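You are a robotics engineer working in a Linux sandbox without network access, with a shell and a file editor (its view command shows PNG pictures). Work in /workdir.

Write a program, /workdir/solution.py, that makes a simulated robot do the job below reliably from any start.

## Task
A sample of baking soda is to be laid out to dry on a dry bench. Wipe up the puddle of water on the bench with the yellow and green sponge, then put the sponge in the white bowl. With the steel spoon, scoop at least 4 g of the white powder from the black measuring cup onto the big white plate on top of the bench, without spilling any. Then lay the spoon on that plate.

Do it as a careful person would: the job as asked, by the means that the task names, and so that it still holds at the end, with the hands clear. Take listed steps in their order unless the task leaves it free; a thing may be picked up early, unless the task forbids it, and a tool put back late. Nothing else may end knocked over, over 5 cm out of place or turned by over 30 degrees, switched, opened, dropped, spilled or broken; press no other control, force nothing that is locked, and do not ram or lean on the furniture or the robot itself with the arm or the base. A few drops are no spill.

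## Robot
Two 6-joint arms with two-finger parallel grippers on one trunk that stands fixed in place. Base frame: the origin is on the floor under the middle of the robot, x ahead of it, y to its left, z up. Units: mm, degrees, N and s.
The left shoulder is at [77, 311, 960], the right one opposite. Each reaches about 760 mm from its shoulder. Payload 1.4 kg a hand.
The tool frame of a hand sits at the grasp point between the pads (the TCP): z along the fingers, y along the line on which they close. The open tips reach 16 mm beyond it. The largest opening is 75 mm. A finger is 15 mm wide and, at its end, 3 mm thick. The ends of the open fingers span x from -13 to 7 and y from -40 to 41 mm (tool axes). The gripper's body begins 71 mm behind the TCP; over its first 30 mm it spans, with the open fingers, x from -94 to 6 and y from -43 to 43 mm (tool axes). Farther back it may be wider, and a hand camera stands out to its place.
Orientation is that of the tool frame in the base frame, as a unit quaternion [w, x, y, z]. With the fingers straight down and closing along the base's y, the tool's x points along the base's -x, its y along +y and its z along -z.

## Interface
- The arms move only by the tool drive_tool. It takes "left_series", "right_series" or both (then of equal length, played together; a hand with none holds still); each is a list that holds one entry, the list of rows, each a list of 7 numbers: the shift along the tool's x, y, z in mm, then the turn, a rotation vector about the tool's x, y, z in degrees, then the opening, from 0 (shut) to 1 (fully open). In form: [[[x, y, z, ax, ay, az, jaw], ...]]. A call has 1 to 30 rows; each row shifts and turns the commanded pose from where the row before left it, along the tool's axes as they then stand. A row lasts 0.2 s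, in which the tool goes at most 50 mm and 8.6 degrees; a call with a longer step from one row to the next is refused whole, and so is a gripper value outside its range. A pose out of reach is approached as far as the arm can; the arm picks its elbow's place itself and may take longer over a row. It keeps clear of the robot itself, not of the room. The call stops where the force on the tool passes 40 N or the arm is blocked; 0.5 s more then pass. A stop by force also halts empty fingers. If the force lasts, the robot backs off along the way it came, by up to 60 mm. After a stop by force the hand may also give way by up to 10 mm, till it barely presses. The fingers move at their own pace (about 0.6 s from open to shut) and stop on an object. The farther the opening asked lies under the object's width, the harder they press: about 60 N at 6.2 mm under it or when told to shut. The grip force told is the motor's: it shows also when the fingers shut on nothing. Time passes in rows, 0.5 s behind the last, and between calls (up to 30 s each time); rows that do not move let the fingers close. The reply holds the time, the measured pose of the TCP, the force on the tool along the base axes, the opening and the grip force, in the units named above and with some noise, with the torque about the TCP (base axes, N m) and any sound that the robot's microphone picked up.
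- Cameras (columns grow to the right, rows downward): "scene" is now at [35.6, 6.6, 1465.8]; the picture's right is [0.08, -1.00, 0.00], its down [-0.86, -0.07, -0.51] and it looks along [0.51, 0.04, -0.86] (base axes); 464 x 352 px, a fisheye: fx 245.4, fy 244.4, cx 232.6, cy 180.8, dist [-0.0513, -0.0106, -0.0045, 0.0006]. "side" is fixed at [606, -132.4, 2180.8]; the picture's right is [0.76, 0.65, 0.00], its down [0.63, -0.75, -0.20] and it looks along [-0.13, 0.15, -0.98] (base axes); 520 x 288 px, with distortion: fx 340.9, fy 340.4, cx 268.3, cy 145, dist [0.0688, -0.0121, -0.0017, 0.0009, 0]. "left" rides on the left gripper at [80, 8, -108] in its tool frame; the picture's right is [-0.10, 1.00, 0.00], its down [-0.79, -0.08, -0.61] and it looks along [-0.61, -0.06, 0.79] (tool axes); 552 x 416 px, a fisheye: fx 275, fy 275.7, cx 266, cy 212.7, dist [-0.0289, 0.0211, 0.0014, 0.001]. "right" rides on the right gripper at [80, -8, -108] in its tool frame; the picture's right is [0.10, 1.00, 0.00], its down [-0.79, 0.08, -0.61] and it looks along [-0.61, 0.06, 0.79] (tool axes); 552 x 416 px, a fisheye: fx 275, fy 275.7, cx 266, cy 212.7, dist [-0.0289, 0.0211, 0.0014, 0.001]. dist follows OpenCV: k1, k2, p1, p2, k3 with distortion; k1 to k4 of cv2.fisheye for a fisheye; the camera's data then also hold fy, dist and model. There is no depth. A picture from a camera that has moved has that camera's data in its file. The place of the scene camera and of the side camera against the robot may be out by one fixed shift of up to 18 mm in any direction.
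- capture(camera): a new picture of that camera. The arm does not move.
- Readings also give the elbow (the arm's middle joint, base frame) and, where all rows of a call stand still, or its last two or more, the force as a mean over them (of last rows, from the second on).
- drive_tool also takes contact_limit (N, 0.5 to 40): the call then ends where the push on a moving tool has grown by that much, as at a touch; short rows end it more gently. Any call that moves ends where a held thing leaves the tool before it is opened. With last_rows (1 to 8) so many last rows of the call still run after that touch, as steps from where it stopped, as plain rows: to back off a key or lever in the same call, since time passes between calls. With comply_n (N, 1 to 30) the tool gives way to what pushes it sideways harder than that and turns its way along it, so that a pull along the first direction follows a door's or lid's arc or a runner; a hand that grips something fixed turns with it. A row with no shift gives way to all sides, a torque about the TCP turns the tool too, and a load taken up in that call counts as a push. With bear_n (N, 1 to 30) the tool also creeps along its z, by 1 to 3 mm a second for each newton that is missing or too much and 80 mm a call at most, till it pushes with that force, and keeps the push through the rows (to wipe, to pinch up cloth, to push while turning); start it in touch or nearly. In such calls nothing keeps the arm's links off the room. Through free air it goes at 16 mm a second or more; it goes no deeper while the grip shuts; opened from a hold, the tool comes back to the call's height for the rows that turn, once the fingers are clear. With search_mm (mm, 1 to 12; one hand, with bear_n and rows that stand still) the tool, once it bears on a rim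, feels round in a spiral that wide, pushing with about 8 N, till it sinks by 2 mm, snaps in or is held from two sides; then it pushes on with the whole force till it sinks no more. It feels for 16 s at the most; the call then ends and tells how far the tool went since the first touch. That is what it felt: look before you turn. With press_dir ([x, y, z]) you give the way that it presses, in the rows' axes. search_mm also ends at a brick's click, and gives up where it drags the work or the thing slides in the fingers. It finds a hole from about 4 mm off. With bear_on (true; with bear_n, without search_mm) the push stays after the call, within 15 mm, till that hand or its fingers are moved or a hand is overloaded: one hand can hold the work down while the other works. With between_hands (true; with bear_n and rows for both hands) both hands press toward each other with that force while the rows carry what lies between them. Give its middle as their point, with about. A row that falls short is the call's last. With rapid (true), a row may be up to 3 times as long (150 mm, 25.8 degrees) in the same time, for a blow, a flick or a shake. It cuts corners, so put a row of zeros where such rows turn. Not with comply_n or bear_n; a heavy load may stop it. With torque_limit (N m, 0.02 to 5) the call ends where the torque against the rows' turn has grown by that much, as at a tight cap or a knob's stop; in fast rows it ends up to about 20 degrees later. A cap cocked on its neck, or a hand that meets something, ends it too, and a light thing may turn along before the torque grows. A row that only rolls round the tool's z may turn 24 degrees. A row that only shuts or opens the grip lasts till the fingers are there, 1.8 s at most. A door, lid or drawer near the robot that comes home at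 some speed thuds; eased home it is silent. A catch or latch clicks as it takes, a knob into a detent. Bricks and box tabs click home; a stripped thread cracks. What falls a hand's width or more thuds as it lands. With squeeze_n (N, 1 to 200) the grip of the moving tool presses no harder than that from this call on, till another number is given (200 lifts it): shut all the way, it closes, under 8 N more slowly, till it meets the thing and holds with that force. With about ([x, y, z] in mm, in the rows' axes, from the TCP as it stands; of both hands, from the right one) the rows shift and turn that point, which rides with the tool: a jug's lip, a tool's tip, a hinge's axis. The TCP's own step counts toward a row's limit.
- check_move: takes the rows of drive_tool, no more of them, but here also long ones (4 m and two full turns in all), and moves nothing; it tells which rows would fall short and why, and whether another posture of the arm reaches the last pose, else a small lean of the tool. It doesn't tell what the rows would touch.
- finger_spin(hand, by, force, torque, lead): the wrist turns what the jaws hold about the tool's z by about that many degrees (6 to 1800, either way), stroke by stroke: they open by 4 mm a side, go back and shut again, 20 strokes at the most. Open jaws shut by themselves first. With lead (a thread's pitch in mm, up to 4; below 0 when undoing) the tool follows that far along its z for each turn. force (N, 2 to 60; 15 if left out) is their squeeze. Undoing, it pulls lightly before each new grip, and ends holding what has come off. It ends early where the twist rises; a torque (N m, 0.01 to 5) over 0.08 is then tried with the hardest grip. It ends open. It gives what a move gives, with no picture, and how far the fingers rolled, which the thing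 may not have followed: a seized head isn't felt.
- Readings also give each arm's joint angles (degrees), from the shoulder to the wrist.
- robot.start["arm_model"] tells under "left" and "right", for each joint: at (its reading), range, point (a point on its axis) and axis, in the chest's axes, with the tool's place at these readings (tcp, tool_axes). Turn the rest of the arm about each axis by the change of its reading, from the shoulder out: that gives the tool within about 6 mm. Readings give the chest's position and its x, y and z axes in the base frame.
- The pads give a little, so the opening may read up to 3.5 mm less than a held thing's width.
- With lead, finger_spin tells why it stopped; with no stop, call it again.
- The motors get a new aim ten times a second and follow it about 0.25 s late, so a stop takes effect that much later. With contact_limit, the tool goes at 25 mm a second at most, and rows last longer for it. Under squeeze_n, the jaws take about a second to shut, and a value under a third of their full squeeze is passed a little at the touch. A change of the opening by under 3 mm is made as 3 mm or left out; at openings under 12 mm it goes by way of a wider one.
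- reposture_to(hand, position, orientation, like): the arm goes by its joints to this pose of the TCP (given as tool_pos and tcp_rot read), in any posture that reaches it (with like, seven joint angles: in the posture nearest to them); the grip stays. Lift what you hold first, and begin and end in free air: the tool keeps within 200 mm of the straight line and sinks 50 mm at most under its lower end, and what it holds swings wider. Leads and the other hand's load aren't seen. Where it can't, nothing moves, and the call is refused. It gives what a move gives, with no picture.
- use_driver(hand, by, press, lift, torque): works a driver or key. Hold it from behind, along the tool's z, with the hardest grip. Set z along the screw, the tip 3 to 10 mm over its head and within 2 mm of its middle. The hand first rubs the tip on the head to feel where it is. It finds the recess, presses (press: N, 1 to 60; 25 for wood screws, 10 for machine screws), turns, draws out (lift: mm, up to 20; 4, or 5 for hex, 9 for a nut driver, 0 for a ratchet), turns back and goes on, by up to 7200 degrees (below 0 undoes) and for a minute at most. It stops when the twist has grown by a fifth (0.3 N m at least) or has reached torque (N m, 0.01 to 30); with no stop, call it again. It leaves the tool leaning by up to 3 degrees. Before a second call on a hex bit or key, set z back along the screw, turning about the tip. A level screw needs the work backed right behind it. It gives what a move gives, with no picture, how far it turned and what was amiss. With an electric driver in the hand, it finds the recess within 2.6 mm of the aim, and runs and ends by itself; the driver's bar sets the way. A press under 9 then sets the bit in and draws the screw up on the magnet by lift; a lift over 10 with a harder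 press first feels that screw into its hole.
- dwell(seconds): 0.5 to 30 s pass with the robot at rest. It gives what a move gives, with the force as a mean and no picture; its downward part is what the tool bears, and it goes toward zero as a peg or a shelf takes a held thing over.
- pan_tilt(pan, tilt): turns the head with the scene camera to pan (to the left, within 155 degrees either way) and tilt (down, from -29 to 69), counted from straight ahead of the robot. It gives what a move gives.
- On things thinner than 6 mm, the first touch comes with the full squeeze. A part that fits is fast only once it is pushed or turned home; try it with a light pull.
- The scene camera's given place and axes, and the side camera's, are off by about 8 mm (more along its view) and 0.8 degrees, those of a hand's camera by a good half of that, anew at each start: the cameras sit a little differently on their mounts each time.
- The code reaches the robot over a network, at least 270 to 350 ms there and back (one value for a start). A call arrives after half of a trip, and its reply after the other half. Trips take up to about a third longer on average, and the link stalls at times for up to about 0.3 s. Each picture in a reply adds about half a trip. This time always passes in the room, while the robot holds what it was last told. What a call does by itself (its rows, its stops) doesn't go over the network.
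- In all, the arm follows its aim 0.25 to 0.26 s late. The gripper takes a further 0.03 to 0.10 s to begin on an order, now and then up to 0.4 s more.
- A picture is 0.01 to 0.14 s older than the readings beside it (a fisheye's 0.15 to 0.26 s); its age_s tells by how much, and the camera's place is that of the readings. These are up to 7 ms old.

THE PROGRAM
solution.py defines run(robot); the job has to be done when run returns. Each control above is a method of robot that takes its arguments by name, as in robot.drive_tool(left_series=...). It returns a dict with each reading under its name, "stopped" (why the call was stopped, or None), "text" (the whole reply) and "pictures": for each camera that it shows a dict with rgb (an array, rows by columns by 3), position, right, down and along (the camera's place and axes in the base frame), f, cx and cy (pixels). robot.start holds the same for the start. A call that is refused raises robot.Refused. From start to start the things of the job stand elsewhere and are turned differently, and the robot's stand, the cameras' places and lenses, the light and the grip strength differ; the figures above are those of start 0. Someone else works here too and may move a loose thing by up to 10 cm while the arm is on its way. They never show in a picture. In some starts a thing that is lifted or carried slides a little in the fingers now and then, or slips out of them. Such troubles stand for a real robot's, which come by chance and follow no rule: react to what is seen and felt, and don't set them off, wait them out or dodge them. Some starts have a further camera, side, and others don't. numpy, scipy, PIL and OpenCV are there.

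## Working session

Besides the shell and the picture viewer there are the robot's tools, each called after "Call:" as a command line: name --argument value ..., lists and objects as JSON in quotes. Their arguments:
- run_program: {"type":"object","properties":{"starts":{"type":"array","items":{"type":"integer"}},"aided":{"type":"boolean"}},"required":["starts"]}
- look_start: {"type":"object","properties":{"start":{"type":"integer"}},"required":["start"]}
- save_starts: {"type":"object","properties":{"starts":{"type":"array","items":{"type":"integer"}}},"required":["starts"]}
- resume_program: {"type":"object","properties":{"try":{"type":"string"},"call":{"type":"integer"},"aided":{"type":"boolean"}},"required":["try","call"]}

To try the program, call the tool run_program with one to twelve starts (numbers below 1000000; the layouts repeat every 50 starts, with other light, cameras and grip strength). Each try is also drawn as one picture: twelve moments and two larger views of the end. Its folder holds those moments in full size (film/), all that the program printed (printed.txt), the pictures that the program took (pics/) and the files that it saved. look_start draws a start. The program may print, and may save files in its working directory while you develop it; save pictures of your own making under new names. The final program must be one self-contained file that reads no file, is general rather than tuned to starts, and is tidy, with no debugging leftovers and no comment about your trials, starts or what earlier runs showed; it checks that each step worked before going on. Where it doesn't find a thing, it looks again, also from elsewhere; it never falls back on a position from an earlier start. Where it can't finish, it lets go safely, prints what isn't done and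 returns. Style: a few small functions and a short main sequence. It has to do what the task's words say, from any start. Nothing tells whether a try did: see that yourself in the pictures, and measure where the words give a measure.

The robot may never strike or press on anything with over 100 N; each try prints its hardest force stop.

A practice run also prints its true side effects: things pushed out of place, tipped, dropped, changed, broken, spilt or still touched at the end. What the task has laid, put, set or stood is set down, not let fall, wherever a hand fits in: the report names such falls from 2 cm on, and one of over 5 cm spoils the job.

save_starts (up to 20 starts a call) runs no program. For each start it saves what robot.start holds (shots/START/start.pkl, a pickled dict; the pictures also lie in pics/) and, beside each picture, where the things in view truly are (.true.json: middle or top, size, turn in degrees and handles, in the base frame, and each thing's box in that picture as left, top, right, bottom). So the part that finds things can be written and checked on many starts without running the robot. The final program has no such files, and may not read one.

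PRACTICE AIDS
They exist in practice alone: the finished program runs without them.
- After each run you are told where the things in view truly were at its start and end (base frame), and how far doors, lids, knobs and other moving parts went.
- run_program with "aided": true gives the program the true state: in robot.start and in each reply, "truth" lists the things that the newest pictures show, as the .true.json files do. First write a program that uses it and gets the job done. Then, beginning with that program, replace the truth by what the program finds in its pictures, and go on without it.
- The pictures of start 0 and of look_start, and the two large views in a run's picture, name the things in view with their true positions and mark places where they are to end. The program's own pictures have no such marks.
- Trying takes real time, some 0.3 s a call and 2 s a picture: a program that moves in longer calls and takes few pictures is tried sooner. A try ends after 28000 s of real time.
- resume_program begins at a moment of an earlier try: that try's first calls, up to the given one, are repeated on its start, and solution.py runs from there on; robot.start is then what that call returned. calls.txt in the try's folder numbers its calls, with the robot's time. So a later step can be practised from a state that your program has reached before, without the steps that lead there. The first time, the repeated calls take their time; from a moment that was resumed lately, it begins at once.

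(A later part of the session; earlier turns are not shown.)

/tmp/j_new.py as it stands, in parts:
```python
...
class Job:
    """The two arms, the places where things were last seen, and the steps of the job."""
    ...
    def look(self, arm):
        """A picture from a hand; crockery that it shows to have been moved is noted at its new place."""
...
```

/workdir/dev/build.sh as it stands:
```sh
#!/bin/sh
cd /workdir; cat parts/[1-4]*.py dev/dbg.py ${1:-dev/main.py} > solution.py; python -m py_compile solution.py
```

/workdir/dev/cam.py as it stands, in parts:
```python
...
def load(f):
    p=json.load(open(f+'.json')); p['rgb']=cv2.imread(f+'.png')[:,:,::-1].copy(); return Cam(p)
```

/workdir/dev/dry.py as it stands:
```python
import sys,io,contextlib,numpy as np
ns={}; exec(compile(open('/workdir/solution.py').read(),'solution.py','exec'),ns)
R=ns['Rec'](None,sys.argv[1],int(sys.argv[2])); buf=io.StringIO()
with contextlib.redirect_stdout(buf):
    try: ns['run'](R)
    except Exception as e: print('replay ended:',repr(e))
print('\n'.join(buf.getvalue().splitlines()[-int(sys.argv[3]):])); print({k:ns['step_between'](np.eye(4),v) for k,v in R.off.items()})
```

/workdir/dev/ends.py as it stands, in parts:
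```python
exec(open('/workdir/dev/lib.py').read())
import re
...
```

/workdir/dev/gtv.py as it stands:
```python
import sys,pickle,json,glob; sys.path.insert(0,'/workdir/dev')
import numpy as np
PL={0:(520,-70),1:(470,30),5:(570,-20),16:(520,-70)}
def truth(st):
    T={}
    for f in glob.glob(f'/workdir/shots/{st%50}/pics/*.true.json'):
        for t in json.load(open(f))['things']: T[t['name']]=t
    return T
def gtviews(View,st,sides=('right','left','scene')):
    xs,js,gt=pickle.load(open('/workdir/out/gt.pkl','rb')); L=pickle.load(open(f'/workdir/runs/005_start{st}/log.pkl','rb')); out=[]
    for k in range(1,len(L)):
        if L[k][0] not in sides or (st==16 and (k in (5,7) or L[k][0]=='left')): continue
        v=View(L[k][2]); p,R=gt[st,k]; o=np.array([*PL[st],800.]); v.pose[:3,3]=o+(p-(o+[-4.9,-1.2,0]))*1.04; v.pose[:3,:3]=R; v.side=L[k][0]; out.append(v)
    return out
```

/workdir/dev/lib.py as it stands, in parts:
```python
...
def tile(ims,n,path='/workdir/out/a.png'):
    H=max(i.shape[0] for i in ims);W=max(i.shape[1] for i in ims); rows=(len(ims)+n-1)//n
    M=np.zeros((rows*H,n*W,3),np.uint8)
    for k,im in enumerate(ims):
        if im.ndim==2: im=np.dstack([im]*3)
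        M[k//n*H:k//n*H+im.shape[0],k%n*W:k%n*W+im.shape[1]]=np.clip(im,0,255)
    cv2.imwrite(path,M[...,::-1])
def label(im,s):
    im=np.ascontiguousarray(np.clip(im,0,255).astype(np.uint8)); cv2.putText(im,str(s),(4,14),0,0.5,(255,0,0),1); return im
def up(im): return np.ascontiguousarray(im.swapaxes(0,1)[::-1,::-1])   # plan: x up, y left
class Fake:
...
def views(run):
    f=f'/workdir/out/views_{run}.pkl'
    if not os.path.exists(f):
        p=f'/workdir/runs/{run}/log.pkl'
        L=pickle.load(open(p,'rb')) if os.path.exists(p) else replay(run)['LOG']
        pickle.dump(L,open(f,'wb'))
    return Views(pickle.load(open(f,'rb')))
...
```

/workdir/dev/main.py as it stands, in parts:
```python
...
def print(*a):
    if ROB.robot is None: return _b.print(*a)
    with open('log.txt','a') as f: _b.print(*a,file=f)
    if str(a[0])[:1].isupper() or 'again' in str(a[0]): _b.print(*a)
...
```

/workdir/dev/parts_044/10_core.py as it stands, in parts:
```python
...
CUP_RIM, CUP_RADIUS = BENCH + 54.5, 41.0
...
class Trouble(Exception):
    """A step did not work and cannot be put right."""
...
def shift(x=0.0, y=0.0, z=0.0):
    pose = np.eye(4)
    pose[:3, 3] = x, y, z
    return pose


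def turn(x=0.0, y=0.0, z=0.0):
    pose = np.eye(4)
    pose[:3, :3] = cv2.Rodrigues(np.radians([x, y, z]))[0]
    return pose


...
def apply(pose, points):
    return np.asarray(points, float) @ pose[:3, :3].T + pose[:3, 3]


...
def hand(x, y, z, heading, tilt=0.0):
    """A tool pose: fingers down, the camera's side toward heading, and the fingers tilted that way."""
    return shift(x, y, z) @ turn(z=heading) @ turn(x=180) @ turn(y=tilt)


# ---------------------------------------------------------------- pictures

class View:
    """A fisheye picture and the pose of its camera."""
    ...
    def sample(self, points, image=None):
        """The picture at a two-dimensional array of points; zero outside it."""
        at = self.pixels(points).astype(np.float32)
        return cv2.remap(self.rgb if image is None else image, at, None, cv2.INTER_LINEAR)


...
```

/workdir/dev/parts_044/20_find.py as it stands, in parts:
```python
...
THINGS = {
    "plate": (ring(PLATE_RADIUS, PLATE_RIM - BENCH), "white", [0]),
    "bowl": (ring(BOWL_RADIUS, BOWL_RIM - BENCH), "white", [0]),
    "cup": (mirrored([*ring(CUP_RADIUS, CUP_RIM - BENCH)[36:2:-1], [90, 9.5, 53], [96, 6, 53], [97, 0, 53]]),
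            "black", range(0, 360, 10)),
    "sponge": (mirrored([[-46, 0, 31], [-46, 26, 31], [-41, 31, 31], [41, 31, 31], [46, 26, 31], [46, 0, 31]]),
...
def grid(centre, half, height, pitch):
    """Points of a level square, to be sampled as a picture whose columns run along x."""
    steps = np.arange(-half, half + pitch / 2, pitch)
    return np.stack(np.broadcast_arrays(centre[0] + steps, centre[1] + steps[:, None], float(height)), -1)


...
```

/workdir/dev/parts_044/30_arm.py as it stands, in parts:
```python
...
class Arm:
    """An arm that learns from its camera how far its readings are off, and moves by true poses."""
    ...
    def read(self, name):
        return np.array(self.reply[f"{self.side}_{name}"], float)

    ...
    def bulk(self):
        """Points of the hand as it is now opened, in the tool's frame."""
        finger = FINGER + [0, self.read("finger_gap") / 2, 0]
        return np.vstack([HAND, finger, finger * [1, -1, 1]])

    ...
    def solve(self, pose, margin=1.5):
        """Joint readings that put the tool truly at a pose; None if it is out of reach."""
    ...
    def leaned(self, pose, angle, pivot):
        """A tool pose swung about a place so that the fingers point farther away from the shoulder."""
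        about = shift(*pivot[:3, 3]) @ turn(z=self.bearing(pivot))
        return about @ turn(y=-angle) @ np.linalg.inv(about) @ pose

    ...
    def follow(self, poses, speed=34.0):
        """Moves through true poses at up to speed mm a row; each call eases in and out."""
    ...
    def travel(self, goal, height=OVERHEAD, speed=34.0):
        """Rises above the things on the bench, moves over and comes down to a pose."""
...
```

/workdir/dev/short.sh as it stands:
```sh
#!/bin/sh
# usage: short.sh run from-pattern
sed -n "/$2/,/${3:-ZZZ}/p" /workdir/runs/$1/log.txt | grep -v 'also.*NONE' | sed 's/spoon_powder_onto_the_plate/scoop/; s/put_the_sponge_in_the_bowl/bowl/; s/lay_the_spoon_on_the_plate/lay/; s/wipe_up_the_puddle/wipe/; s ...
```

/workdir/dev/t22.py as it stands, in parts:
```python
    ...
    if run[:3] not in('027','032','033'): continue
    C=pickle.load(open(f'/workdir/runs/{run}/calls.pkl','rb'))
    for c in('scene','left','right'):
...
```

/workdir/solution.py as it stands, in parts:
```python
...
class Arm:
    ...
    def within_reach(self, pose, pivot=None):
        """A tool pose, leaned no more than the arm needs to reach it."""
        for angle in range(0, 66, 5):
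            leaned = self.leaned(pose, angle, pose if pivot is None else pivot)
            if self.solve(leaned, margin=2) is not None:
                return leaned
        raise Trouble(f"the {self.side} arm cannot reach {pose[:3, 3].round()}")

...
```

```bash
cd /workdir && grep -l -i "scale" dev/*.py; python3 - <<'EOF'
exec(open('/workdir/dev/lib.py').read())
ims=[]
for run in ('044_start258','044_start294','044_start298'):
    C=pickle.load(open(f'/workdir/runs/{run}/calls.pkl','rb'))
    c=[c for c in C if c[0]=='capture' and c[1]['camera']=='scene'][0]
    p=dict(c[2]['pictures']['scene']); p['rgb']=cv2.imdecode(p['rgb'],1); v=View(p)
    im=np.ascontiguousarray(up(v.sample(grid((600,-250),300,815,1.25))).astype(np.uint8))
    for x in range(300,901,100): cv2.putText(im,str(x),(0,int((900-x)/1.25)),0,.4,(255,0,0))
    for y in range(-500,51,100): cv2.putText(im,str(y),(int((50-y)/1.25),470),0,.4,(255,0,0))
    ims.append(im)
tile(ims,3)
EOF
bash dev/short.sh 044_start258 "inhand" | head -14
```

```text
dev/lsheet.py
dev/sheet.py
dev/study3.py
dev/study4.py
dev/study5.py
dev/study6.py
dev/vs.py
 inhand view 20 0.95 [ 4.1 -2.2 -3.8 -0.1 3.1 -0.3] along -84
[101] 235s scoop/approach r [ 447. -314. 902.] miss [-1. 0. -0.] F [-4. 2. 1.] gap 7.8 
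 also cup view 21 [ 460.7 -257.2 800. -95.1] 0.66 1.0 OK
 find cup view 21 [ 460.7 -257.2 800. -95.1] 0.66 1.0 OK
[108] 268s scoop r [ 421. -341. 899.] miss [ 0. -2. -3.] F [-2. 3. 0.] gap 7.8 
[111] 283s scoop/approach r [ 481. -126. 902.] miss [ 0. 1. -0.] F [ 1. -0. 0.] gap 7.8 
 also plate view 22 [460.6 -20.3 800. 0.1] 0.92 1.0 OK
 find plate view 22 [460.6 -20.3 800. 0.1] 0.92 1.0 OK
[116] 303s scoop r [470. -27. 938.] miss [-2. 0. -0.] F [5. 4. 1.] gap 7.8 
[119] 314s scoop r [ 475. -133. 903.] miss [-0. -1. 1.] F [-1. -0. 0.] gap 7.8 
[121] 318s scoop/approach r [ 412. -122. 902.] miss [2. 0. 0.] F [ 4. 0. -1.] gap 7.8 
 also plate view 23 [460.2 -19.6 800. 0.1] 0.91 1.0 OK
 find plate view 23 [460.2 -19.6 800. 0.1] 0.91 1.0 OK
About 10 g of powder are on the plate.
```

View /workdir/out/a.png

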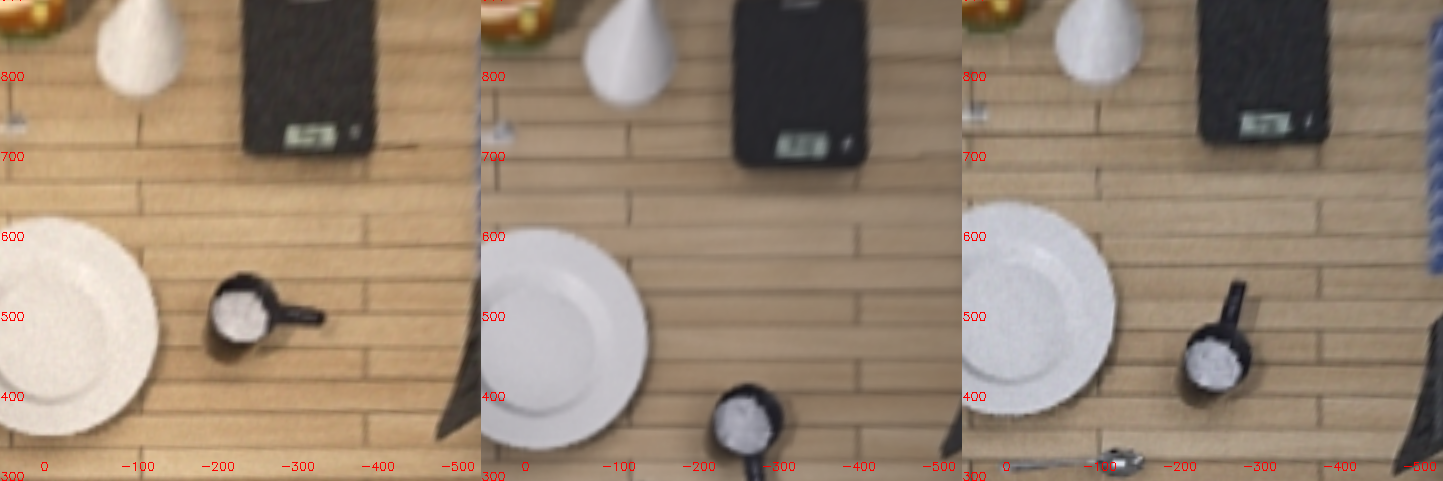

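```bash
cd /workdir && cat > dev/x4.py <<'EOF'


# ---- practice experiment: tip the spoonful on the kitchen scale
def centre_pose(arm,x,y,z,heading,lean,pitch):
    c=shift(x,y,z); return arm.leaned(c@turn(z=heading)@turn(y=pitch)@np.linalg.inv(arm.held),lean,c)
SEQ=[(0,0,0,875),(0,0,0,850),(15,0,12,850),(30,10,25,852),(45,25,35,855),(60,40,45,858),(75,55,50,860),(80,62,60,862)]
def weigh(job,arm):
    px,py=job.places['plate'][:2,3]; x,y=px+290,py-320
    arm.travel(centre_pose(arm,x-130,y+60,900,30,0,-6),CUP_RIM+20,12); arm.look(hide_load=False)
    path=[centre_pose(arm,x,y,z,h,l,p) for h,l,p,z in SEQ]
    arm.travel(path[0],CUP_RIM+10,10); arm.follow(path[1:],6); arm.look(hide_load=False)
    arm.follow(path[-2::-1],14)
    for d,z in ((90,880),(130,870)):
        arm.travel(centre_pose(arm,x-d,y+60,z,10,0,0),CUP_RIM); job.robot.dwell(seconds=2); arm.look(hide_load=False)
if 'ROB' in dir() or 'recorded' in dir():
    _approach=Job.approach
    def _ap(s,arm,thing,plan,slack,**k):
        if thing=='plate' and arm.load=='spoon':
            weigh(s,arm); arm.load=None; s.give_up=lambda:0; raise Trouble('weighed')
        return _approach(s,arm,thing,plan,slack,**k)
    Job.approach=_ap
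EOF
python3 - <<'EOF'
exec(open('/workdir/dev/lib.py').read()); exec(open('/workdir/dev/x4.py').read())
a=Arm(Fake(258),'right'); a.held=np.linalg.inv(hand(-80,0,19,0,30)); a.load='spoon'
for x in (750,800):
  for h,l,p,z in SEQ:
    P=centre_pose(a,x,-340,z,h,l,p); j=a.solve(P); print(x,h,l,p,None if j is None else j.round(),apply(P,a.bulk())[:,2].min().round(),apply(P@a.held,THINGS['spoon'][0])[:,2].min().round(),np.degrees(np.arccos((P@a.held)[2,2])).round())
EOF
```

```text
750 0 0 0 None 874.0 876.0 0.0
750 0 0 0 None 849.0 852.0 0.0
750 15 0 12 None 866.0 857.0 12.0
750 30 10 25 None 871.0 856.0 17.0
750 45 25 35 None 865.0 856.0 25.0
750 60 40 45 [ -7.  53.  57.  36. 101. 114.] 862.0 853.0 42.0
750 75 55 50 [ -6.  44.  85.  -0. 108. 101.] 854.0 848.0 60.0
750 80 62 60 [ -1.  43.  93. -13. 122.  99.] 853.0 846.0 71.0
800 0 0 0 None 874.0 876.0 0.0
800 0 0 0 None 849.0 852.0 0.0
800 15 0 12 None 866.0 857.0 12.0
800 30 10 25 None 871.0 856.0 17.0
800 45 25 35 None 865.0 856.0 25.0
800 60 40 45 None 862.0 853.0 42.0
800 75 55 50 [ -5.  55.  64.  10. 108. 101.] 854.0 848.0 60.0
800 80 62 60 [ -1.  53.  73.  -4. 122.  99.] 853.0 846.0 71.0
```

```bash
cd /workdir && python3 - <<'EOF'
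exec(open('/workdir/dev/lib.py').read()); exec(open('/workdir/dev/x4.py').read())
a=Arm(Fake(258),'right'); a.held=np.linalg.inv(hand(-80,0,19,0,30)); a.load='spoon'; a.LEAST_BEND=12
for x in (680,700,720,740,760):
  best=[]
  for h,l,p in product(range(30,91,5),range(0,50,5),range(-15,30,5)):
    P=centre_pose(a,x,-340,852,h,l,p); t=np.degrees(np.arccos((P@a.held)[2,2]))
    if best and t>=best[0]: continue
    j=a.solve(P)
    if j is not None: best=[t,h,l,p,j.round()]
  print(x,*best)
print(a.limits)
EOF
```

```text
680 0.0 50 0 0 [-22.  66.  37.  66.  62. 111.]
700 4.5017643080460665 50 5 5 [-20.  70.  29.  67.  65. 112.]
720 8.080755436325548 50 10 5 [-20.  70.  32.  59.  64. 113.]
740 12.020422658731912 50 15 10 [-18.  75.  21.  61.  68. 114.]
760 16.066575857443212 50 20 10 [-18.  75.  25.  52.  67. 115.]
[[-148.  173.]
 [ -88.  118.]
 [   2.  175.]
 [ -88.   88.]
 [   2.  178.]
 [-118.  118.]]
```

```bash
cd /workdir && python3 - <<'EOF'
s=open('/workdir/dev/x4.py').read(); a=s.index('SEQ='); b=s.index("if 'ROB'")
s=s[:a]+'''SEQ=[(-120,56,0,-4,900),(-50,53,8,5,875),(-8,52,18,11,858),(5,55,30,25,856),(15,62,42,42,858),(20,75,55,50,860),(20,80,62,60,862)]
def weigh(job,arm):
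    arm.LEAST_BEND=10
    px,py=job.places['plate'][:2,3]; x,y=px+280,py-320
    path=[arm.within_reach(centre_pose(arm,x+d,y,z,h,l,p),shift(x+d,y,z)) for d,h,l,p,z in SEQ]
    arm.travel(path[0],CUP_RIM+20,10); arm.look(hide_load=False)
    arm.follow(path[1:3],6); arm.look(hide_load=False)
    arm.follow(path[3:],6); arm.look(hide_load=False)
    arm.follow(path[-2::-1],14); arm.look(hide_load=False)
    arm.travel(arm.within_reach(centre_pose(arm,x-90,y+50,880,55,10,5)),CUP_RIM); job.robot.dwell(seconds=2); arm.look(hide_load=False)
'''+s[b:]
open('/workdir/dev/x4.py','w').write(s)
exec(open('/workdir/dev/lib.py').read()); exec(s)
a=Arm(Fake(258),'right'); a.held=np.linalg.inv(hand(-80,0,19,0,30)); a.load='spoon'; a.LEAST_BEND=10
for d,h,l,p,z in SEQ:
    P=centre_pose(a,745+d,-340,z,h,l,p); j=a.solve(P); print(h,l,p,None if j is None else j.round(),apply(P,a.bulk())[:,2].min().round(),apply(P@a.held,THINGS['spoon'][0])[:,2].min().round(),np.degrees(np.arccos((P@a.held)[2,2])).round())
EOF
cat runs/044_start258/solution.py dev/x4.py > solution.py; echo '["044_start258", 108]' > resume.json; sed -n '107,111p' runs/044_start258/calls.txt | cut -c1-150
```

```text
56 0 -4 [-26.  55.  51.  68.  56. 100.] 893.0 891.0 4.0
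53 8 5 [-21.  68.  29.  68.  64. 108.] 870.0 877.0 7.0
52 18 11 [-18.  69.  33.  54.  68. 112.] 847.0 859.0 15.0
55 30 25 [-14.  60.  48.  40.  80. 112.] 848.0 857.0 26.0
62 42 42 [ -9.  53.  59.  30.  98. 111.] 856.0 853.0 42.0
75 55 50 [ -6.  47.  79.   2. 108. 101.] 854.0 848.0 60.0
80 62 60 [ -1.  46.  87. -11. 122.  99.] 853.0 846.0 71.0
107 266.5 s drive_tool
108 268.0 s drive_tool
109 275.1 s drive_tool
110 281.4 s drive_tool
111 282.9 s drive_tool
```

Call:
resume_program --try "044_start258" --call 108

```text
start 258: the program ran to its end; ended at 383 s after 24 calls; force stops 0; side effects: soda spoon is still touched; picture: runs/045_start258/film.png
truly, at the start (base frame, mm): sponge middle [453.0, 206.0, 816.0]; used cereal bowl middle [620.0, 180.0, 834.0], turned -90.0 degrees; spoon middle [252.0, -177.0, 809.0], turned 93.0 degrees; measuring cup middle [468.0, -281.0, 828.0], turned -97.0 degrees; dinner plate middle [470.0, -20.0, 812.0], turned -90.0 degrees; cutlery basket middle [396.0, 796.0, 833.0], turned 0.0 degrees
truly, at the end (base frame, mm): sponge middle [625.0, 177.0, 841.0]; used cereal bowl middle [620.0, 180.0, 834.0], turned -90.0 degrees; spoon middle [627.0, -332.0, 886.0], turned 55.0 degrees; measuring cup middle [468.0, -281.0, 828.0], turned -97.0 degrees; dinner plate middle [470.0, -20.0, 812.0], turned -90.0 degrees; kitchen scale tare button middle [714.0, -405.0, 819.0], slid to -0.0 (shut 0.0, open 2.0); kitchen scale middle [800.0, -350.0, 809.0], turned -90.0 degrees; right bench drawer middle [440.0, -463.0, 674.0], slid to 0.0 (shut 0.0, open 420.0); funnel middle [850.0, -140.0, 862.0], turned 0.0 degrees; tea towel middle [700.0, -688.0, 803.0], its own corners [[533.0, -574.0, 801.0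], [535.0, -579.0, 803.0], [541.0, -578.0, 804.0], [546.0, -578.0, 806.0]], 26% lying open; used mug middle [350.0, -668.0, 847.0], turned -90.0 degrees; spray bottle middle [880.0, 10.0, 935.0], turned -90.0 degrees; cutlery basket middle [396.0, 796.0, 833.0], turned 0.0 degrees
truly, parts that move: right bench drawer slides from 0 (shut) to 420 (open) mm: 0 at the start, 0 to 0 on the way, 0 at the end; left bench drawer slides from 0 (shut) to 420 (open) mm: 0 at the start, 0 to 0 on the way, 0 at the end; spray bottle trigger turns from 0 (shut) to 20 (open) degrees: -0 at the start, -0 to -0 on the way, -0 at the end; kitchen scale tare button slides from 0 (shut) to 2 (open) mm: -0 at the start, -0 to -0 on the way, -0 at the end
Stopping, as weighed.
Not done: spoon powder onto the plate
Not done: lay the spoon on the plate
```

```bash
cd /workdir && tail -12 runs/045_start258/log.txt | cut -c1-140; python3 - <<'EOF'
exec(open('/workdir/dev/lib.py').read())
V=views('045_start258'); n=len(V); ims=[]
for k in range(n-5,n):
    v=V[k]; ims.append(label(cv2.resize(v.rgb,(400,300),interpolation=cv2.INTER_AREA),k))
ims.append(np.zeros((300,400,3)))
for k in (n-5,n-2,n-1):
    ims.append(label(up(V[k].sample(grid((745,-345),75,818,.5))),k))
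tile(ims,3)
EOF
```

```text
      also plate view 21 [457.3 -22.7 800.    0. ] 0.32 0.0 NONE
      also cup view 21 [ 460.7 -257.2  800.   -95.1] 0.66 1.0 OK
   find cup view 21 [ 460.7 -257.2  800.   -95.1] 0.66 1.0 OK
[108] 268s spoon_powder_onto_the_plate r [ 421. -341.  899.] miss [ 0. -2. -3.] F [-2.  3.  0.] gap 7.8 
[112] 313s spoon_powder_onto_the_plate r [ 576. -403.  911.] miss [-1.  2.  0.] F [-6.  3. -1.] gap 7.8 
[116] 327s spoon_powder_onto_the_plate r [ 676. -394.  863.] miss [ -3.   2. -11.] F [-0.  0. -2.] gap 7.8 
[122] 355s spoon_powder_onto_the_plate r [ 686. -356.  889.] miss [-4.  3. -6.] F [ 5. -1. -2.] gap 7.8 
[127] 374s spoon_powder_onto_the_plate r [ 575. -406.  908.] miss [-1. -1. -2.] F [ 7. -3. -1.] gap 7.8 
[130] 380s spoon_powder_onto_the_plate r [ 603. -349.  895.] miss [-0.  2.  0.] F [ 5. -3. -1.] gap 7.8 
Stopping, as weighed.
Not done: spoon powder onto the plate
Not done: lay the spoon on the plate
```

View /workdir/out/a.png

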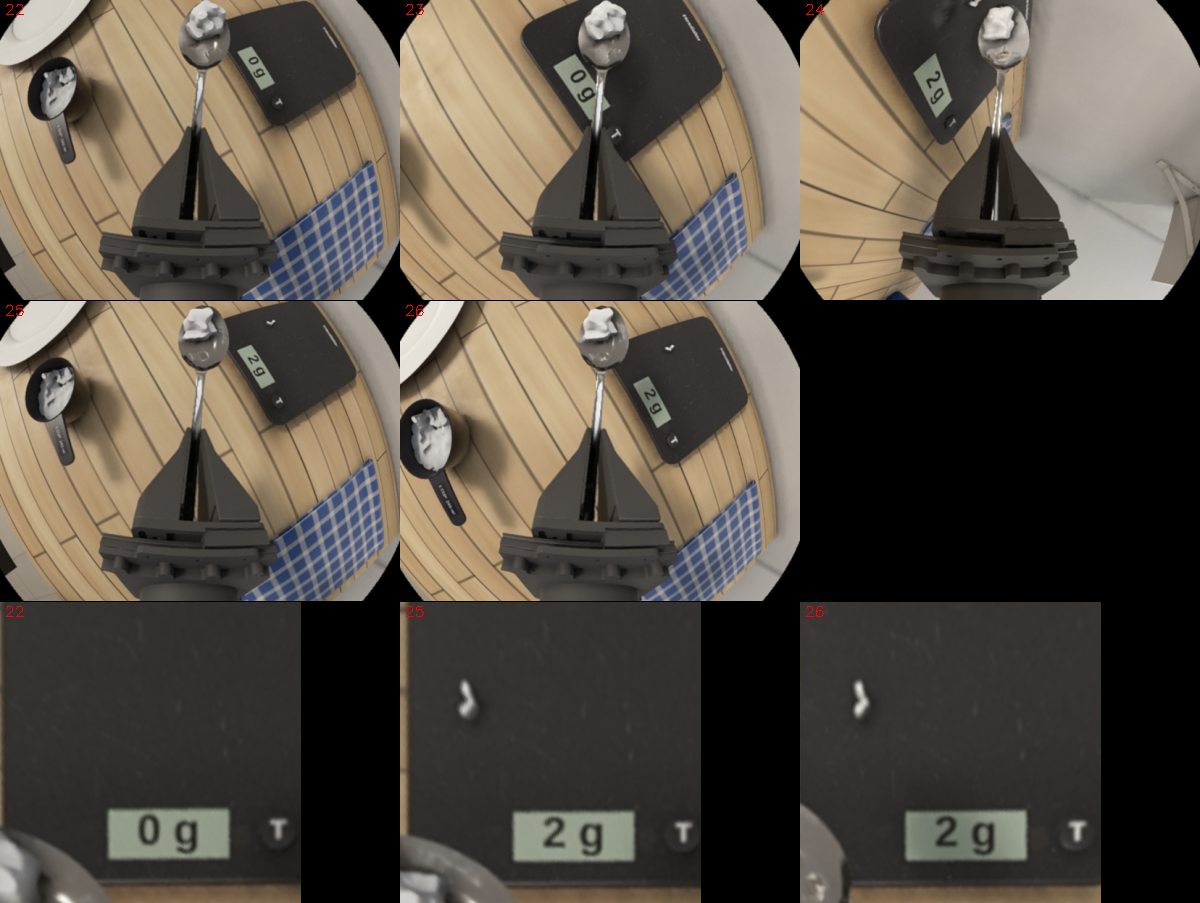

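```bash
cd /workdir && sed -i 's/(20,80,62,60,862)\]/(20,80,55,72,862),(20,80,50,88,862),(20,80,50,100,864)]/; s/    arm.follow(path\[1:3\],6); arm.look(hide_load=False)/    arm.follow(path[1:3],6)/' dev/x4.py && python3 - <<'EOF'
exec(open('/workdir/dev/lib.py').read()); exec(open('/workdir/dev/x4.py').read())
a=Arm(Fake(258),'right'); a.held=np.linalg.inv(hand(-80,0,19,0,30)); a.load='spoon'; a.LEAST_BEND=10
for d,h,l,p,z in SEQ[-4:]:
    P=centre_pose(a,745+d,-340,z,h,l,p); j=a.solve(P); print(h,l,p,None if j is None else j.round(),apply(P,a.bulk())[:,2].min().round(),apply(P@a.held,THINGS['spoon'][0])[:,2].min().round(),np.degrees(np.arccos((P@a.held)[2,2])).round())
EOF
cat runs/044_start258/solution.py dev/x4.py > solution.py
```

```text
75 55 50 [ -6.  47.  79.   2. 108. 101.] 854.0 848.0 60.0
80 55 72 [  5.  52.  67.  18. 137. 107.] 865.0 844.0 74.0
80 50 88 None 874.0 840.0 84.0
80 50 100 None 867.0 840.0 91.0
```

Call:
resume_program --try "044_start258" --call 108

```text
start 258: the program ran to its end; ended at 324 s after 12 calls; force stops 0; side effects: none; picture: runs/046_start258/film.png
truly, at the start (base frame, mm): sponge middle [453.0, 206.0, 816.0]; used cereal bowl middle [620.0, 180.0, 834.0], turned -90.0 degrees; spoon middle [252.0, -177.0, 809.0], turned 93.0 degrees; measuring cup middle [468.0, -281.0, 828.0], turned -97.0 degrees; dinner plate middle [470.0, -20.0, 812.0], turned -90.0 degrees; cutlery basket middle [396.0, 796.0, 833.0], turned 0.0 degrees
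truly, at the end (base frame, mm): sponge middle [625.0, 177.0, 841.0]; used cereal bowl middle [620.0, 180.0, 834.0], turned -90.0 degrees; spoon middle [321.0, -257.0, 809.0], turned 102.0 degrees; measuring cup middle [468.0, -281.0, 828.0], turned -97.0 degrees; dinner plate middle [470.0, -20.0, 812.0], turned -90.0 degrees; used mug middle [350.0, -668.0, 847.0], turned -90.0 degrees; right bench drawer middle [440.0, -463.0, 674.0], slid to 0.0 (shut 0.0, open 420.0); cutlery basket middle [396.0, 796.0, 833.0], turned 0.0 degrees
truly, parts that move: right bench drawer slides from 0 (shut) to 420 (open) mm: 0 at the start, 0 to 0 on the way, 0 at the end; kitchen scale tare button slides from 0 (shut) to 2 (open) mm: -0 at the start, -0 to -0 on the way, -0 at the end
Stopping, as the right arm cannot reach [ 707. -301.  917.].
Not done: spoon powder onto the plate
Not done: lay the spoon on the plate
```

```bash
cd /workdir && cat > dev/t45.py <<'EOF'
exec(open('/workdir/dev/lib.py').read())
V=views(sys.argv[1]); n=len(V); ims=[]
for k in (n-4,n-1):
    v=V[k]; ims+=[label(cv2.resize(v.rgb,(400,300),interpolation=cv2.INTER_AREA),k),label(up(V[k].sample(grid(eval(sys.argv[2]),75,818,.5))),k)]
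tile(ims,4)
EOF
python3 dev/t45.py 046_start258 "(755,-335)"
```

```text
(no output)
```

View /workdir/out/a.png

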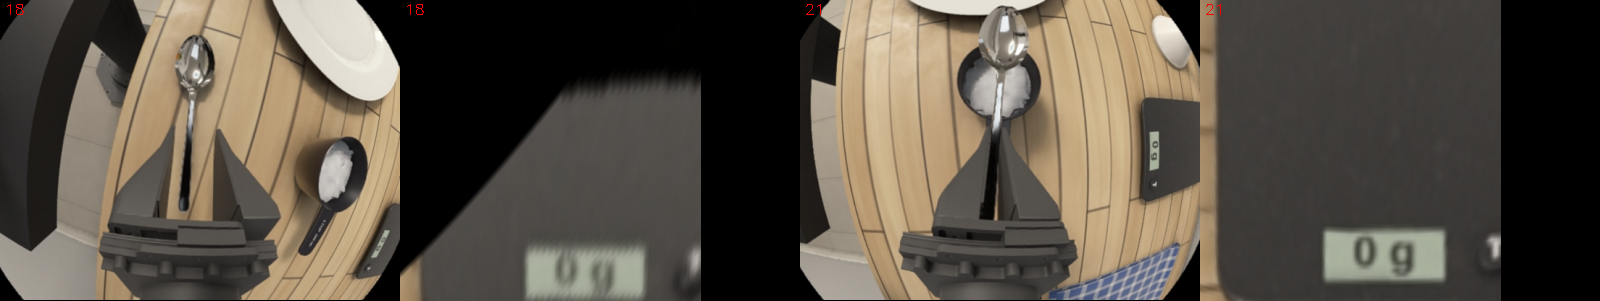

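```bash
cd /workdir && python3 - <<'EOF'
exec(open('/workdir/dev/lib.py').read()); exec(open('/workdir/dev/x4.py').read())
a=Arm(Fake(258),'right'); a.held=np.linalg.inv(hand(-80,0,19,0,30)); a.load='spoon'; a.LEAST_BEND=20
out=[]
for h,l,p in product(range(50,121,10),range(50,101,10),range(40,101,10)):
    P=centre_pose(a,760,-340,866,h,l,p); t=np.degrees(np.arccos((P@a.held)[2,2]))
    if t<84 or apply(P,a.bulk())[:,2].min()<835: continue
    j=a.solve(P,margin=4)
    if j is not None: out.append((round(t),h,l,p,j.round(),apply(P,a.bulk())[:,2].min().round()))
for o in sorted(out,key=lambda o:-o[0])[:14]: print(*o)
EOF
```

```text
101 100 60 90 [ 12.  59.  78. -32. 162.  72.] 835.0
101 110 50 80 [  7.  51.  83. -25. 145.  61.] 848.0
100 100 50 90 [ 11.  58.  66.  -4. 161.  79.] 847.0
100 120 50 70 [  3.  47.  88. -28. 128.  51.] 854.0
100 120 70 50 [ -5.  47.  98. -47. 104.  55.] 844.0
99 110 60 70 [  4.  48.  94. -39. 133.  63.] 847.0
99 110 70 60 [ -1.  49. 101. -52. 120.  64.] 841.0
99 120 60 60 [ -1.  46.  95. -38. 117.  53.] 851.0
97 110 80 40 [-10.  52.  98. -54.  92.  66.] 841.0
96 100 60 80 [  8.  52.  86. -29. 149.  76.] 849.0
95 100 70 70 [  4.  51.  98. -49. 136.  75.] 841.0
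94 100 50 80 [  8.  52.  74.  -4. 148.  79.] 864.0
94 110 50 70 [  3.  47.  83. -16. 132.  64.] 867.0
94 110 70 50 [ -6.  47.  98. -44. 106.  65.] 854.0
```

```bash
cd /workdir && sed -i 's/(20,80,55,72,862),(20,80,50,88,862),(20,80,50,100,864)\]/(20,90,55,62,864),(20,105,55,68,866),(20,118,55,66,868)]/; s/px+280,py-320/px+280,py-335/' dev/x4.py && cat runs/044_start258/solution.py dev/x4.py > solution.py && python3 dev/dry.py 044_start258 108 3; python3 - <<'EOF'
exec(open('/workdir/dev/lib.py').read()); exec(open('/workdir/dev/x4.py').read())
a=Arm(Fake(258),'right'); a.held=np.linalg.inv(hand(-80,0,19,0,30)); a.load='spoon'; a.LEAST_BEND=10
for d,h,l,p,z in SEQ[-4:]:
    P=centre_pose(a,745+d,-355,z,h,l,p); j=a.solve(P); print(h,l,p,None if j is None else j.round(),apply(P,a.bulk())[:,2].min().round(),apply(P@a.held,THINGS['spoon'][0])[:,2].min().round(),np.degrees(np.arccos((P@a.held)[2,2])).round())
EOF
```

```text
Not done: lay the spoon on the plate
[110] 131s give_up/park l [ 250.  426. 1002.] miss [-0.  0.  2.] F [3. 0. 1.] gap 70.2 
[111] 268s give_up/put_back r [ 421. -341.  899.] miss [109. -60.  43.] F [-2.  3.  0.] gap 7.8 
{'left_series': array([ 0.,  0., -0.,  0., -0., -0.]), 'right_series': array([-0., -0.,  0., -0.,  0.,  0.])}
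75 55 50 [ -7.  47.  79.   2. 108. 100.] 854.0 848.0 61.0
90 55 62 [ -1.  47.  80.  -3. 125.  87.] 868.0 845.0 78.0
105 55 68 [  1.  47.  86. -21. 131.  69.] 866.0 842.0 92.0
118 55 66 [  0.  47.  90. -32. 124.  53.] 854.0 841.0 100.0
```

```bash
cd /workdir && python3 dev/dry.py 044_start258 108 8 | cut -c1-150 | head -5
```

```text
   find cup view 21 [ 460.7 -257.2  800.   -95.1] 0.66 1.0 OK
[108] 268s spoon_powder_onto_the_plate r [ 421. -341.  899.] miss [ 0. -2. -3.] F [-2.  3.  0.] gap 7.8 
[109] 268s spoon_powder_onto_the_plate r [ 421. -341.  899.] miss [-155.   79.  -11.] F [-2.  3.  0.] gap 7.8 
Stopping, as end of record at call 109.
Not done: spoon powder onto the plate
```

Call:
resume_program --try "044_start258" --call 108

```text
start 258: the program ran to its end; ended at 402 s after 26 calls; force stops 0; side effects: soda spoon is still touched; picture: runs/047_start258/film.png
truly, at the start (base frame, mm): sponge middle [453.0, 206.0, 816.0]; used cereal bowl middle [620.0, 180.0, 834.0], turned -90.0 degrees; spoon middle [252.0, -177.0, 809.0], turned 93.0 degrees; measuring cup middle [468.0, -281.0, 828.0], turned -97.0 degrees; dinner plate middle [470.0, -20.0, 812.0], turned -90.0 degrees; cutlery basket middle [396.0, 796.0, 833.0], turned 0.0 degrees
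truly, at the end (base frame, mm): sponge middle [625.0, 177.0, 841.0]; used cereal bowl middle [620.0, 180.0, 834.0], turned -90.0 degrees; spoon middle [627.0, -347.0, 885.0], turned 56.0 degrees; measuring cup middle [468.0, -281.0, 828.0], turned -97.0 degrees; dinner plate middle [470.0, -20.0, 812.0], turned -90.0 degrees; kitchen scale tare button middle [714.0, -405.0, 819.0], slid to -0.0 (shut 0.0, open 2.0); kitchen scale middle [800.0, -350.0, 809.0], turned -90.0 degrees; right bench drawer middle [440.0, -463.0, 674.0], slid to 0.0 (shut 0.0, open 420.0); funnel middle [850.0, -140.0, 862.0], turned 0.0 degrees; tea towel middle [700.0, -688.0, 803.0], its own corners [[533.0, -574.0, 801.0], [535.0, -579.0, 803.0], [541.0, -578.0, 804.0], [546.0, -578.0, 806.0]], 26% lying open; used mug middle [350.0, -668.0, 847.0], turned -90.0 degrees; cutlery basket middle [396.0, 796.0, 833.0], turned 0.0 degrees
truly, parts that move: right bench drawer slides from 0 (shut) to 420 (open) mm: 0 at the start, 0 to 0 on the way, 0 at the end; kitchen scale tare button slides from 0 (shut) to 2 (open) mm: -0 at the start, -0 to -0 on the way, -0 at the end
Stopping, as weighed.
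Not done: spoon powder onto the plate
Not done: lay the spoon on the plate
```

```bash
cd /workdir && python3 dev/t45.py $(ls runs | tail -1) "(755,-345)"
```

```text
(no output)
```

View /workdir/out/a.png

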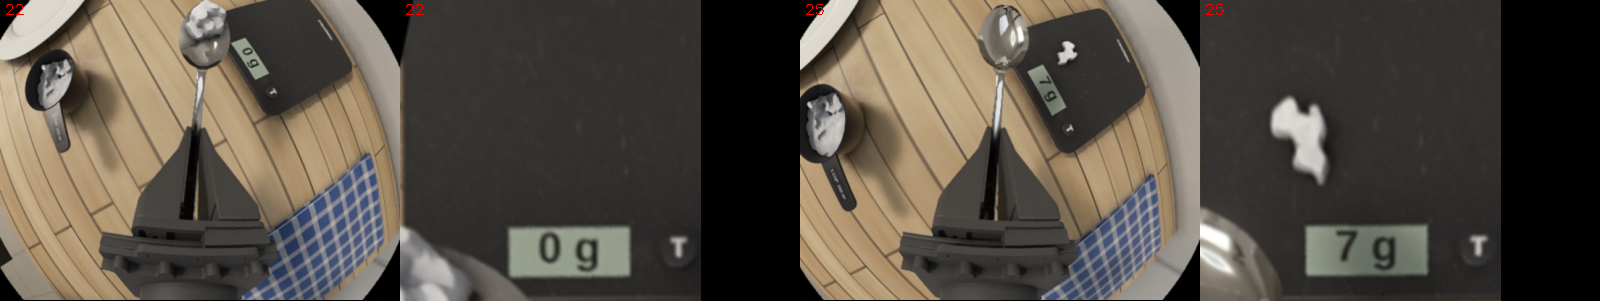

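```bash
cd /workdir && for s in 228 294 169; do echo $s $(grep -m1 -E "^\[[0-9]+\] [0-9]+s spoon_powder_onto_the_plate r" runs/044_start$s/log.txt | cut -c1-80); done; grep -h "^About" runs/03[2-9]*/log.txt runs/044*/log.txt | awk '{print $2}' | sort -n | tr '\n' ' '
```

```text
228 [91] 235s spoon_powder_onto_the_plate r [ 436. -385. 899.] miss [-1. -1. -0.] F
294 [102] 264s spoon_powder_onto_the_plate r [ 354. -352. 905.] miss [ 1. -2. -2.]
169 [104] 256s spoon_powder_onto_the_plate r [ 338. -407. 905.] miss [ 0. -2. -0.]
3 4 5 7 7 7 8 9 9 9 9 10 10 10 10 10 10 10 10 10 10 10 11 11 11 11 11 11 11 11 11 11 11 11 11 11 11 12 12 12 12 12 12 12 13 13 13 13 13 13 14 14 14 14 14 14 15 15 15 15 15 16 16 16 18 19 19 20 23 
```

```bash
cd /workdir && grep -E "^About [3-8] " runs/03[2-9]*/log.txt runs/044*/log.txt; echo '["044_start228", 91]' > resume.json
```

```text
runs/033_start142/log.txt:About 4 g of powder are on the plate.
runs/035_start38/log.txt:About 7 g of powder are on the plate.
runs/035_start42/log.txt:About 3 g of powder are on the plate.
runs/035_start42/log.txt:About 5 g of powder are on the plate.
runs/035_start42/log.txt:About 7 g of powder are on the plate.
runs/035_start42/log.txt:About 8 g of powder are on the plate.
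runs/036_start42/log.txt:About 7 g of powder are on the plate.
```

Call:
resume_program --try "044_start228" --call 91

```text
start 228: the program ran to its end; ended at 336 s after 23 calls; force stops 0; side effects: soda spoon is still touched; picture: runs/048_start228/film.png
truly, at the start (base frame, mm): sponge middle [451.0, 255.0, 816.0]; used cereal bowl middle [620.0, 130.0, 834.0], turned -90.0 degrees; spoon middle [285.0, -77.0, 809.0], turned -89.0 degrees; measuring cup middle [478.0, -299.0, 828.0], turned 16.0 degrees; dinner plate middle [470.0, -70.0, 812.0], turned -90.0 degrees; cutlery basket middle [396.0, 746.0, 833.0], turned 0.0 degrees; left bench drawer middle [440.0, 132.0, 674.0], slid to 0.0 (shut 0.0, open 420.0)
truly, at the end (base frame, mm): sponge middle [624.0, 127.0, 841.0]; used cereal bowl middle [620.0, 130.0, 834.0], turned -90.0 degrees; spoon middle [620.0, -410.0, 871.0], turned 53.0 degrees; measuring cup middle [478.0, -300.0, 828.0], turned 17.0 degrees; dinner plate middle [470.0, -70.0, 812.0], turned -90.0 degrees; kitchen scale tare button middle [714.0, -455.0, 819.0], slid to -0.0 (shut 0.0, open 2.0); kitchen scale middle [800.0, -400.0, 809.0], turned -90.0 degrees; right bench drawer middle [440.0, -513.0, 674.0], slid to 0.0 (shut 0.0, open 420.0); funnel middle [850.0, -190.0, 862.0], turned 0.0 degrees; tea towel middle [700.0, -738.0, 803.0], its own corners [[533.0, -624.0, 801.0], [535.0, -629.0, 803.0], [542.0, -628.0, 804.0], [546.0, -628.0, 806.0]], 26% lying open; used mug middle [350.0, -718.0, 847.0], turned -90.0 degrees; cutlery basket middle [396.0, 746.0, 833.0], turned 0.0 degrees
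truly, parts that move: left bench drawer slides from 0 (shut) to 420 (open) mm: 0 at the start, 0 to 0 on the way, 0 at the end; right bench drawer slides from 0 (shut) to 420 (open) mm: 0 at the start, 0 to 0 on the way, 0 at the end; spray bottle trigger turns from 0 (shut) to 20 (open) degrees: -0 at the start, -0 to -0 on the way, -0 at the end; kitchen scale tare button slides from 0 (shut) to 2 (open) mm: -0 at the start, -0 to -0 on the way, -0 at the end
Stopping, as weighed.
Not done: spoon powder onto the plate
Not done: lay the spoon on the plate
```

```bash
cd /workdir && echo '["044_start294", 102]' > resume.json
```

```text
(no output)
```

Call:
resume_program --try "044_start294" --call 102

```text
start 294: the program ran to its end; ended at 398 s after 27 calls; force stops 0; side effects: spilled 4 ml or g; spilled 4 ml, and the words allow no drop; soda spoon is still touched; something was spilt; picture: runs/049_start294/film.png
truly, at the start (base frame, mm): sponge middle [451.0, 186.0, 816.0]; used cereal bowl middle [634.0, 320.0, 834.0], turned -11.0 degrees; spoon middle [262.0, -81.0, 809.0], turned -76.0 degrees; measuring cup middle [328.0, -270.0, 828.0], turned -173.0 degrees; dinner plate middle [470.0, -20.0, 812.0], turned -90.0 degrees; cutlery basket middle [396.0, 796.0, 833.0], turned 0.0 degrees
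truly, at the end (base frame, mm): sponge middle [635.0, 320.0, 840.0]; used cereal bowl middle [634.0, 320.0, 834.0], turned -11.0 degrees; spoon middle [626.0, -351.0, 889.0], turned 55.0 degrees; measuring cup middle [328.0, -270.0, 828.0], turned -173.0 degrees; dinner plate middle [470.0, -20.0, 812.0], turned -90.0 degrees; kitchen scale tare button middle [714.0, -405.0, 819.0], slid to -0.0 (shut 0.0, open 2.0); kitchen scale middle [800.0, -350.0, 809.0], turned -90.0 degrees; right bench drawer middle [440.0, -463.0, 674.0], slid to 0.0 (shut 0.0, open 420.0); funnel middle [850.0, -140.0, 862.0], turned 0.0 degrees; tea towel middle [700.0, -688.0, 803.0], its own corners [[533.0, -574.0, 801.0], [535.0, -579.0, 803.0], [541.0, -578.0, 804.0], [546.0, -578.0, 806.0]], 26% lying open; used mug middle [350.0, -668.0, 847.0], turned -90.0 degrees; cutlery basket middle [396.0, 796.0, 833.0], turned 0.0 degrees; left bench drawer middle [441.0, 182.0, 674.0], slid to 0.0 (shut 0.0, open 420.0)
truly, parts that move: right bench drawer slides from 0 (shut) to 420 (open) mm: 0 at the start, 0 to 0 on the way, 0 at the end; left bench drawer slides from 0 (shut) to 420 (open) mm: 0 at the start, 0 to 0 on the way, 0 at the end; spray bottle trigger turns from 0 (shut) to 20 (open) degrees: -0 at the start, -0 to -0 on the way, -0 at the end; kitchen scale tare button slides from 0 (shut) to 2 (open) mm: -0 at the start, -0 to -0 on the way, -0 at the end
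Stopping, as weighed.
Not done: spoon powder onto the plate
Not done: lay the spoon on the plate
```

```bash
cd /workdir && echo '["044_start169", 104]' > resume.json
```

```text
(no output)
```

Call:
resume_program --try "044_start169" --call 104

```text
start 169: the program ran to its end; ended at 382 s after 27 calls; force stops 0; side effects: spilled 5 ml or g; spilled 5 ml, and the words allow no drop; soda spoon is still touched; something was spilt; picture: runs/050_start169/film.png
truly, at the start (base frame, mm): sponge middle [474.0, 129.0, 816.0]; used cereal bowl middle [620.0, 130.0, 834.0], turned -90.0 degrees; spoon middle [280.0, -150.0, 809.0], turned -90.0 degrees; measuring cup middle [318.0, -340.0, 828.0], turned -117.0 degrees; dinner plate middle [470.0, -70.0, 812.0], turned -90.0 degrees; cutlery basket middle [396.0, 746.0, 833.0], turned 0.0 degrees
truly, at the end (base frame, mm): sponge middle [621.0, 128.0, 841.0]; used cereal bowl middle [620.0, 130.0, 834.0], turned -90.0 degrees; spoon middle [626.0, -406.0, 884.0], turned 54.0 degrees; measuring cup middle [318.0, -340.0, 828.0], turned -117.0 degrees; dinner plate middle [470.0, -70.0, 812.0], turned -90.0 degrees; kitchen scale tare button middle [714.0, -455.0, 819.0], slid to -0.0 (shut 0.0, open 2.0); kitchen scale middle [800.0, -400.0, 809.0], turned -90.0 degrees; right bench drawer middle [440.0, -513.0, 674.0], slid to 0.0 (shut 0.0, open 420.0); funnel middle [850.0, -190.0, 862.0], turned 0.0 degrees; tea towel middle [700.0, -738.0, 803.0], its own corners [[533.0, -624.0, 801.0], [535.0, -629.0, 803.0], [541.0, -628.0, 804.0], [546.0, -628.0, 806.0]], 26% lying open; used mug middle [350.0, -718.0, 847.0], turned -90.0 degrees; cutlery basket middle [396.0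, 746.0, 833.0], turned 0.0 degrees
truly, parts that move: right bench drawer slides from 0 (shut) to 420 (open) mm: 0 at the start, 0 to 0 on the way, 0 at the end; left bench drawer slides from 0 (shut) to 420 (open) mm: 0 at the start, 0 to 0 on the way, 0 at the end; spray bottle trigger turns from 0 (shut) to 20 (open) degrees: -0 at the start, -0 to -0 on the way, -0 at the end; kitchen scale tare button slides from 0 (shut) to 2 (open) mm: -0 at the start, -0 to -0 on the way, -0 at the end
Stopping, as weighed.
Not done: spoon powder onto the plate
Not done: lay the spoon on the plate
```

```bash
cd /workdir && rm resume.json && sh dev/build.sh && python3 - <<'EOF'
exec(open('/workdir/dev/lib.py').read())
ims=[]
for run,y in zip(sorted(os.listdir('/workdir/runs'))[-3:],(-395,-345,-395)):
    V=views(run); n=len(V)
    ims+=[label(cv2.resize(V[n-4].rgb,(400,300),interpolation=cv2.INTER_AREA),run),cv2.resize(V[n-1].rgb,(400,300),interpolation=cv2.INTER_AREA),up(V[n-1].sample(grid((755,y),75,818,.5)))]
tile(ims,3)
EOF
```

```text
(no output)
```

View /workdir/out/a.png

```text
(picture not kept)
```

```bash
cd /workdir && ls resume.json 2>&1; ls runs | tail -7; cmp <(cat parts/[1-4]*.py dev/dbg.py dev/main.py) solution.py && echo "solution = dev build"; python3 - <<'EOF'
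exec(open('/workdir/dev/lib.py').read())
ims=[]
for run,y in (('049_start294',-300),('050_start169',-350)):
    V=views(run); n=len(V)
    for k in (n-4,n-2,n-1):
        ims.append(label(up(V[k].sample(grid((560,y),260,802,1.1))),f'{run} {k}'))
tile(ims,3)
EOF
```

```text
ls: cannot access 'resume.json': No such file or directory
044_start298
045_start258
046_start258
047_start258
048_start228
049_start294
050_start169
solution = dev build
```

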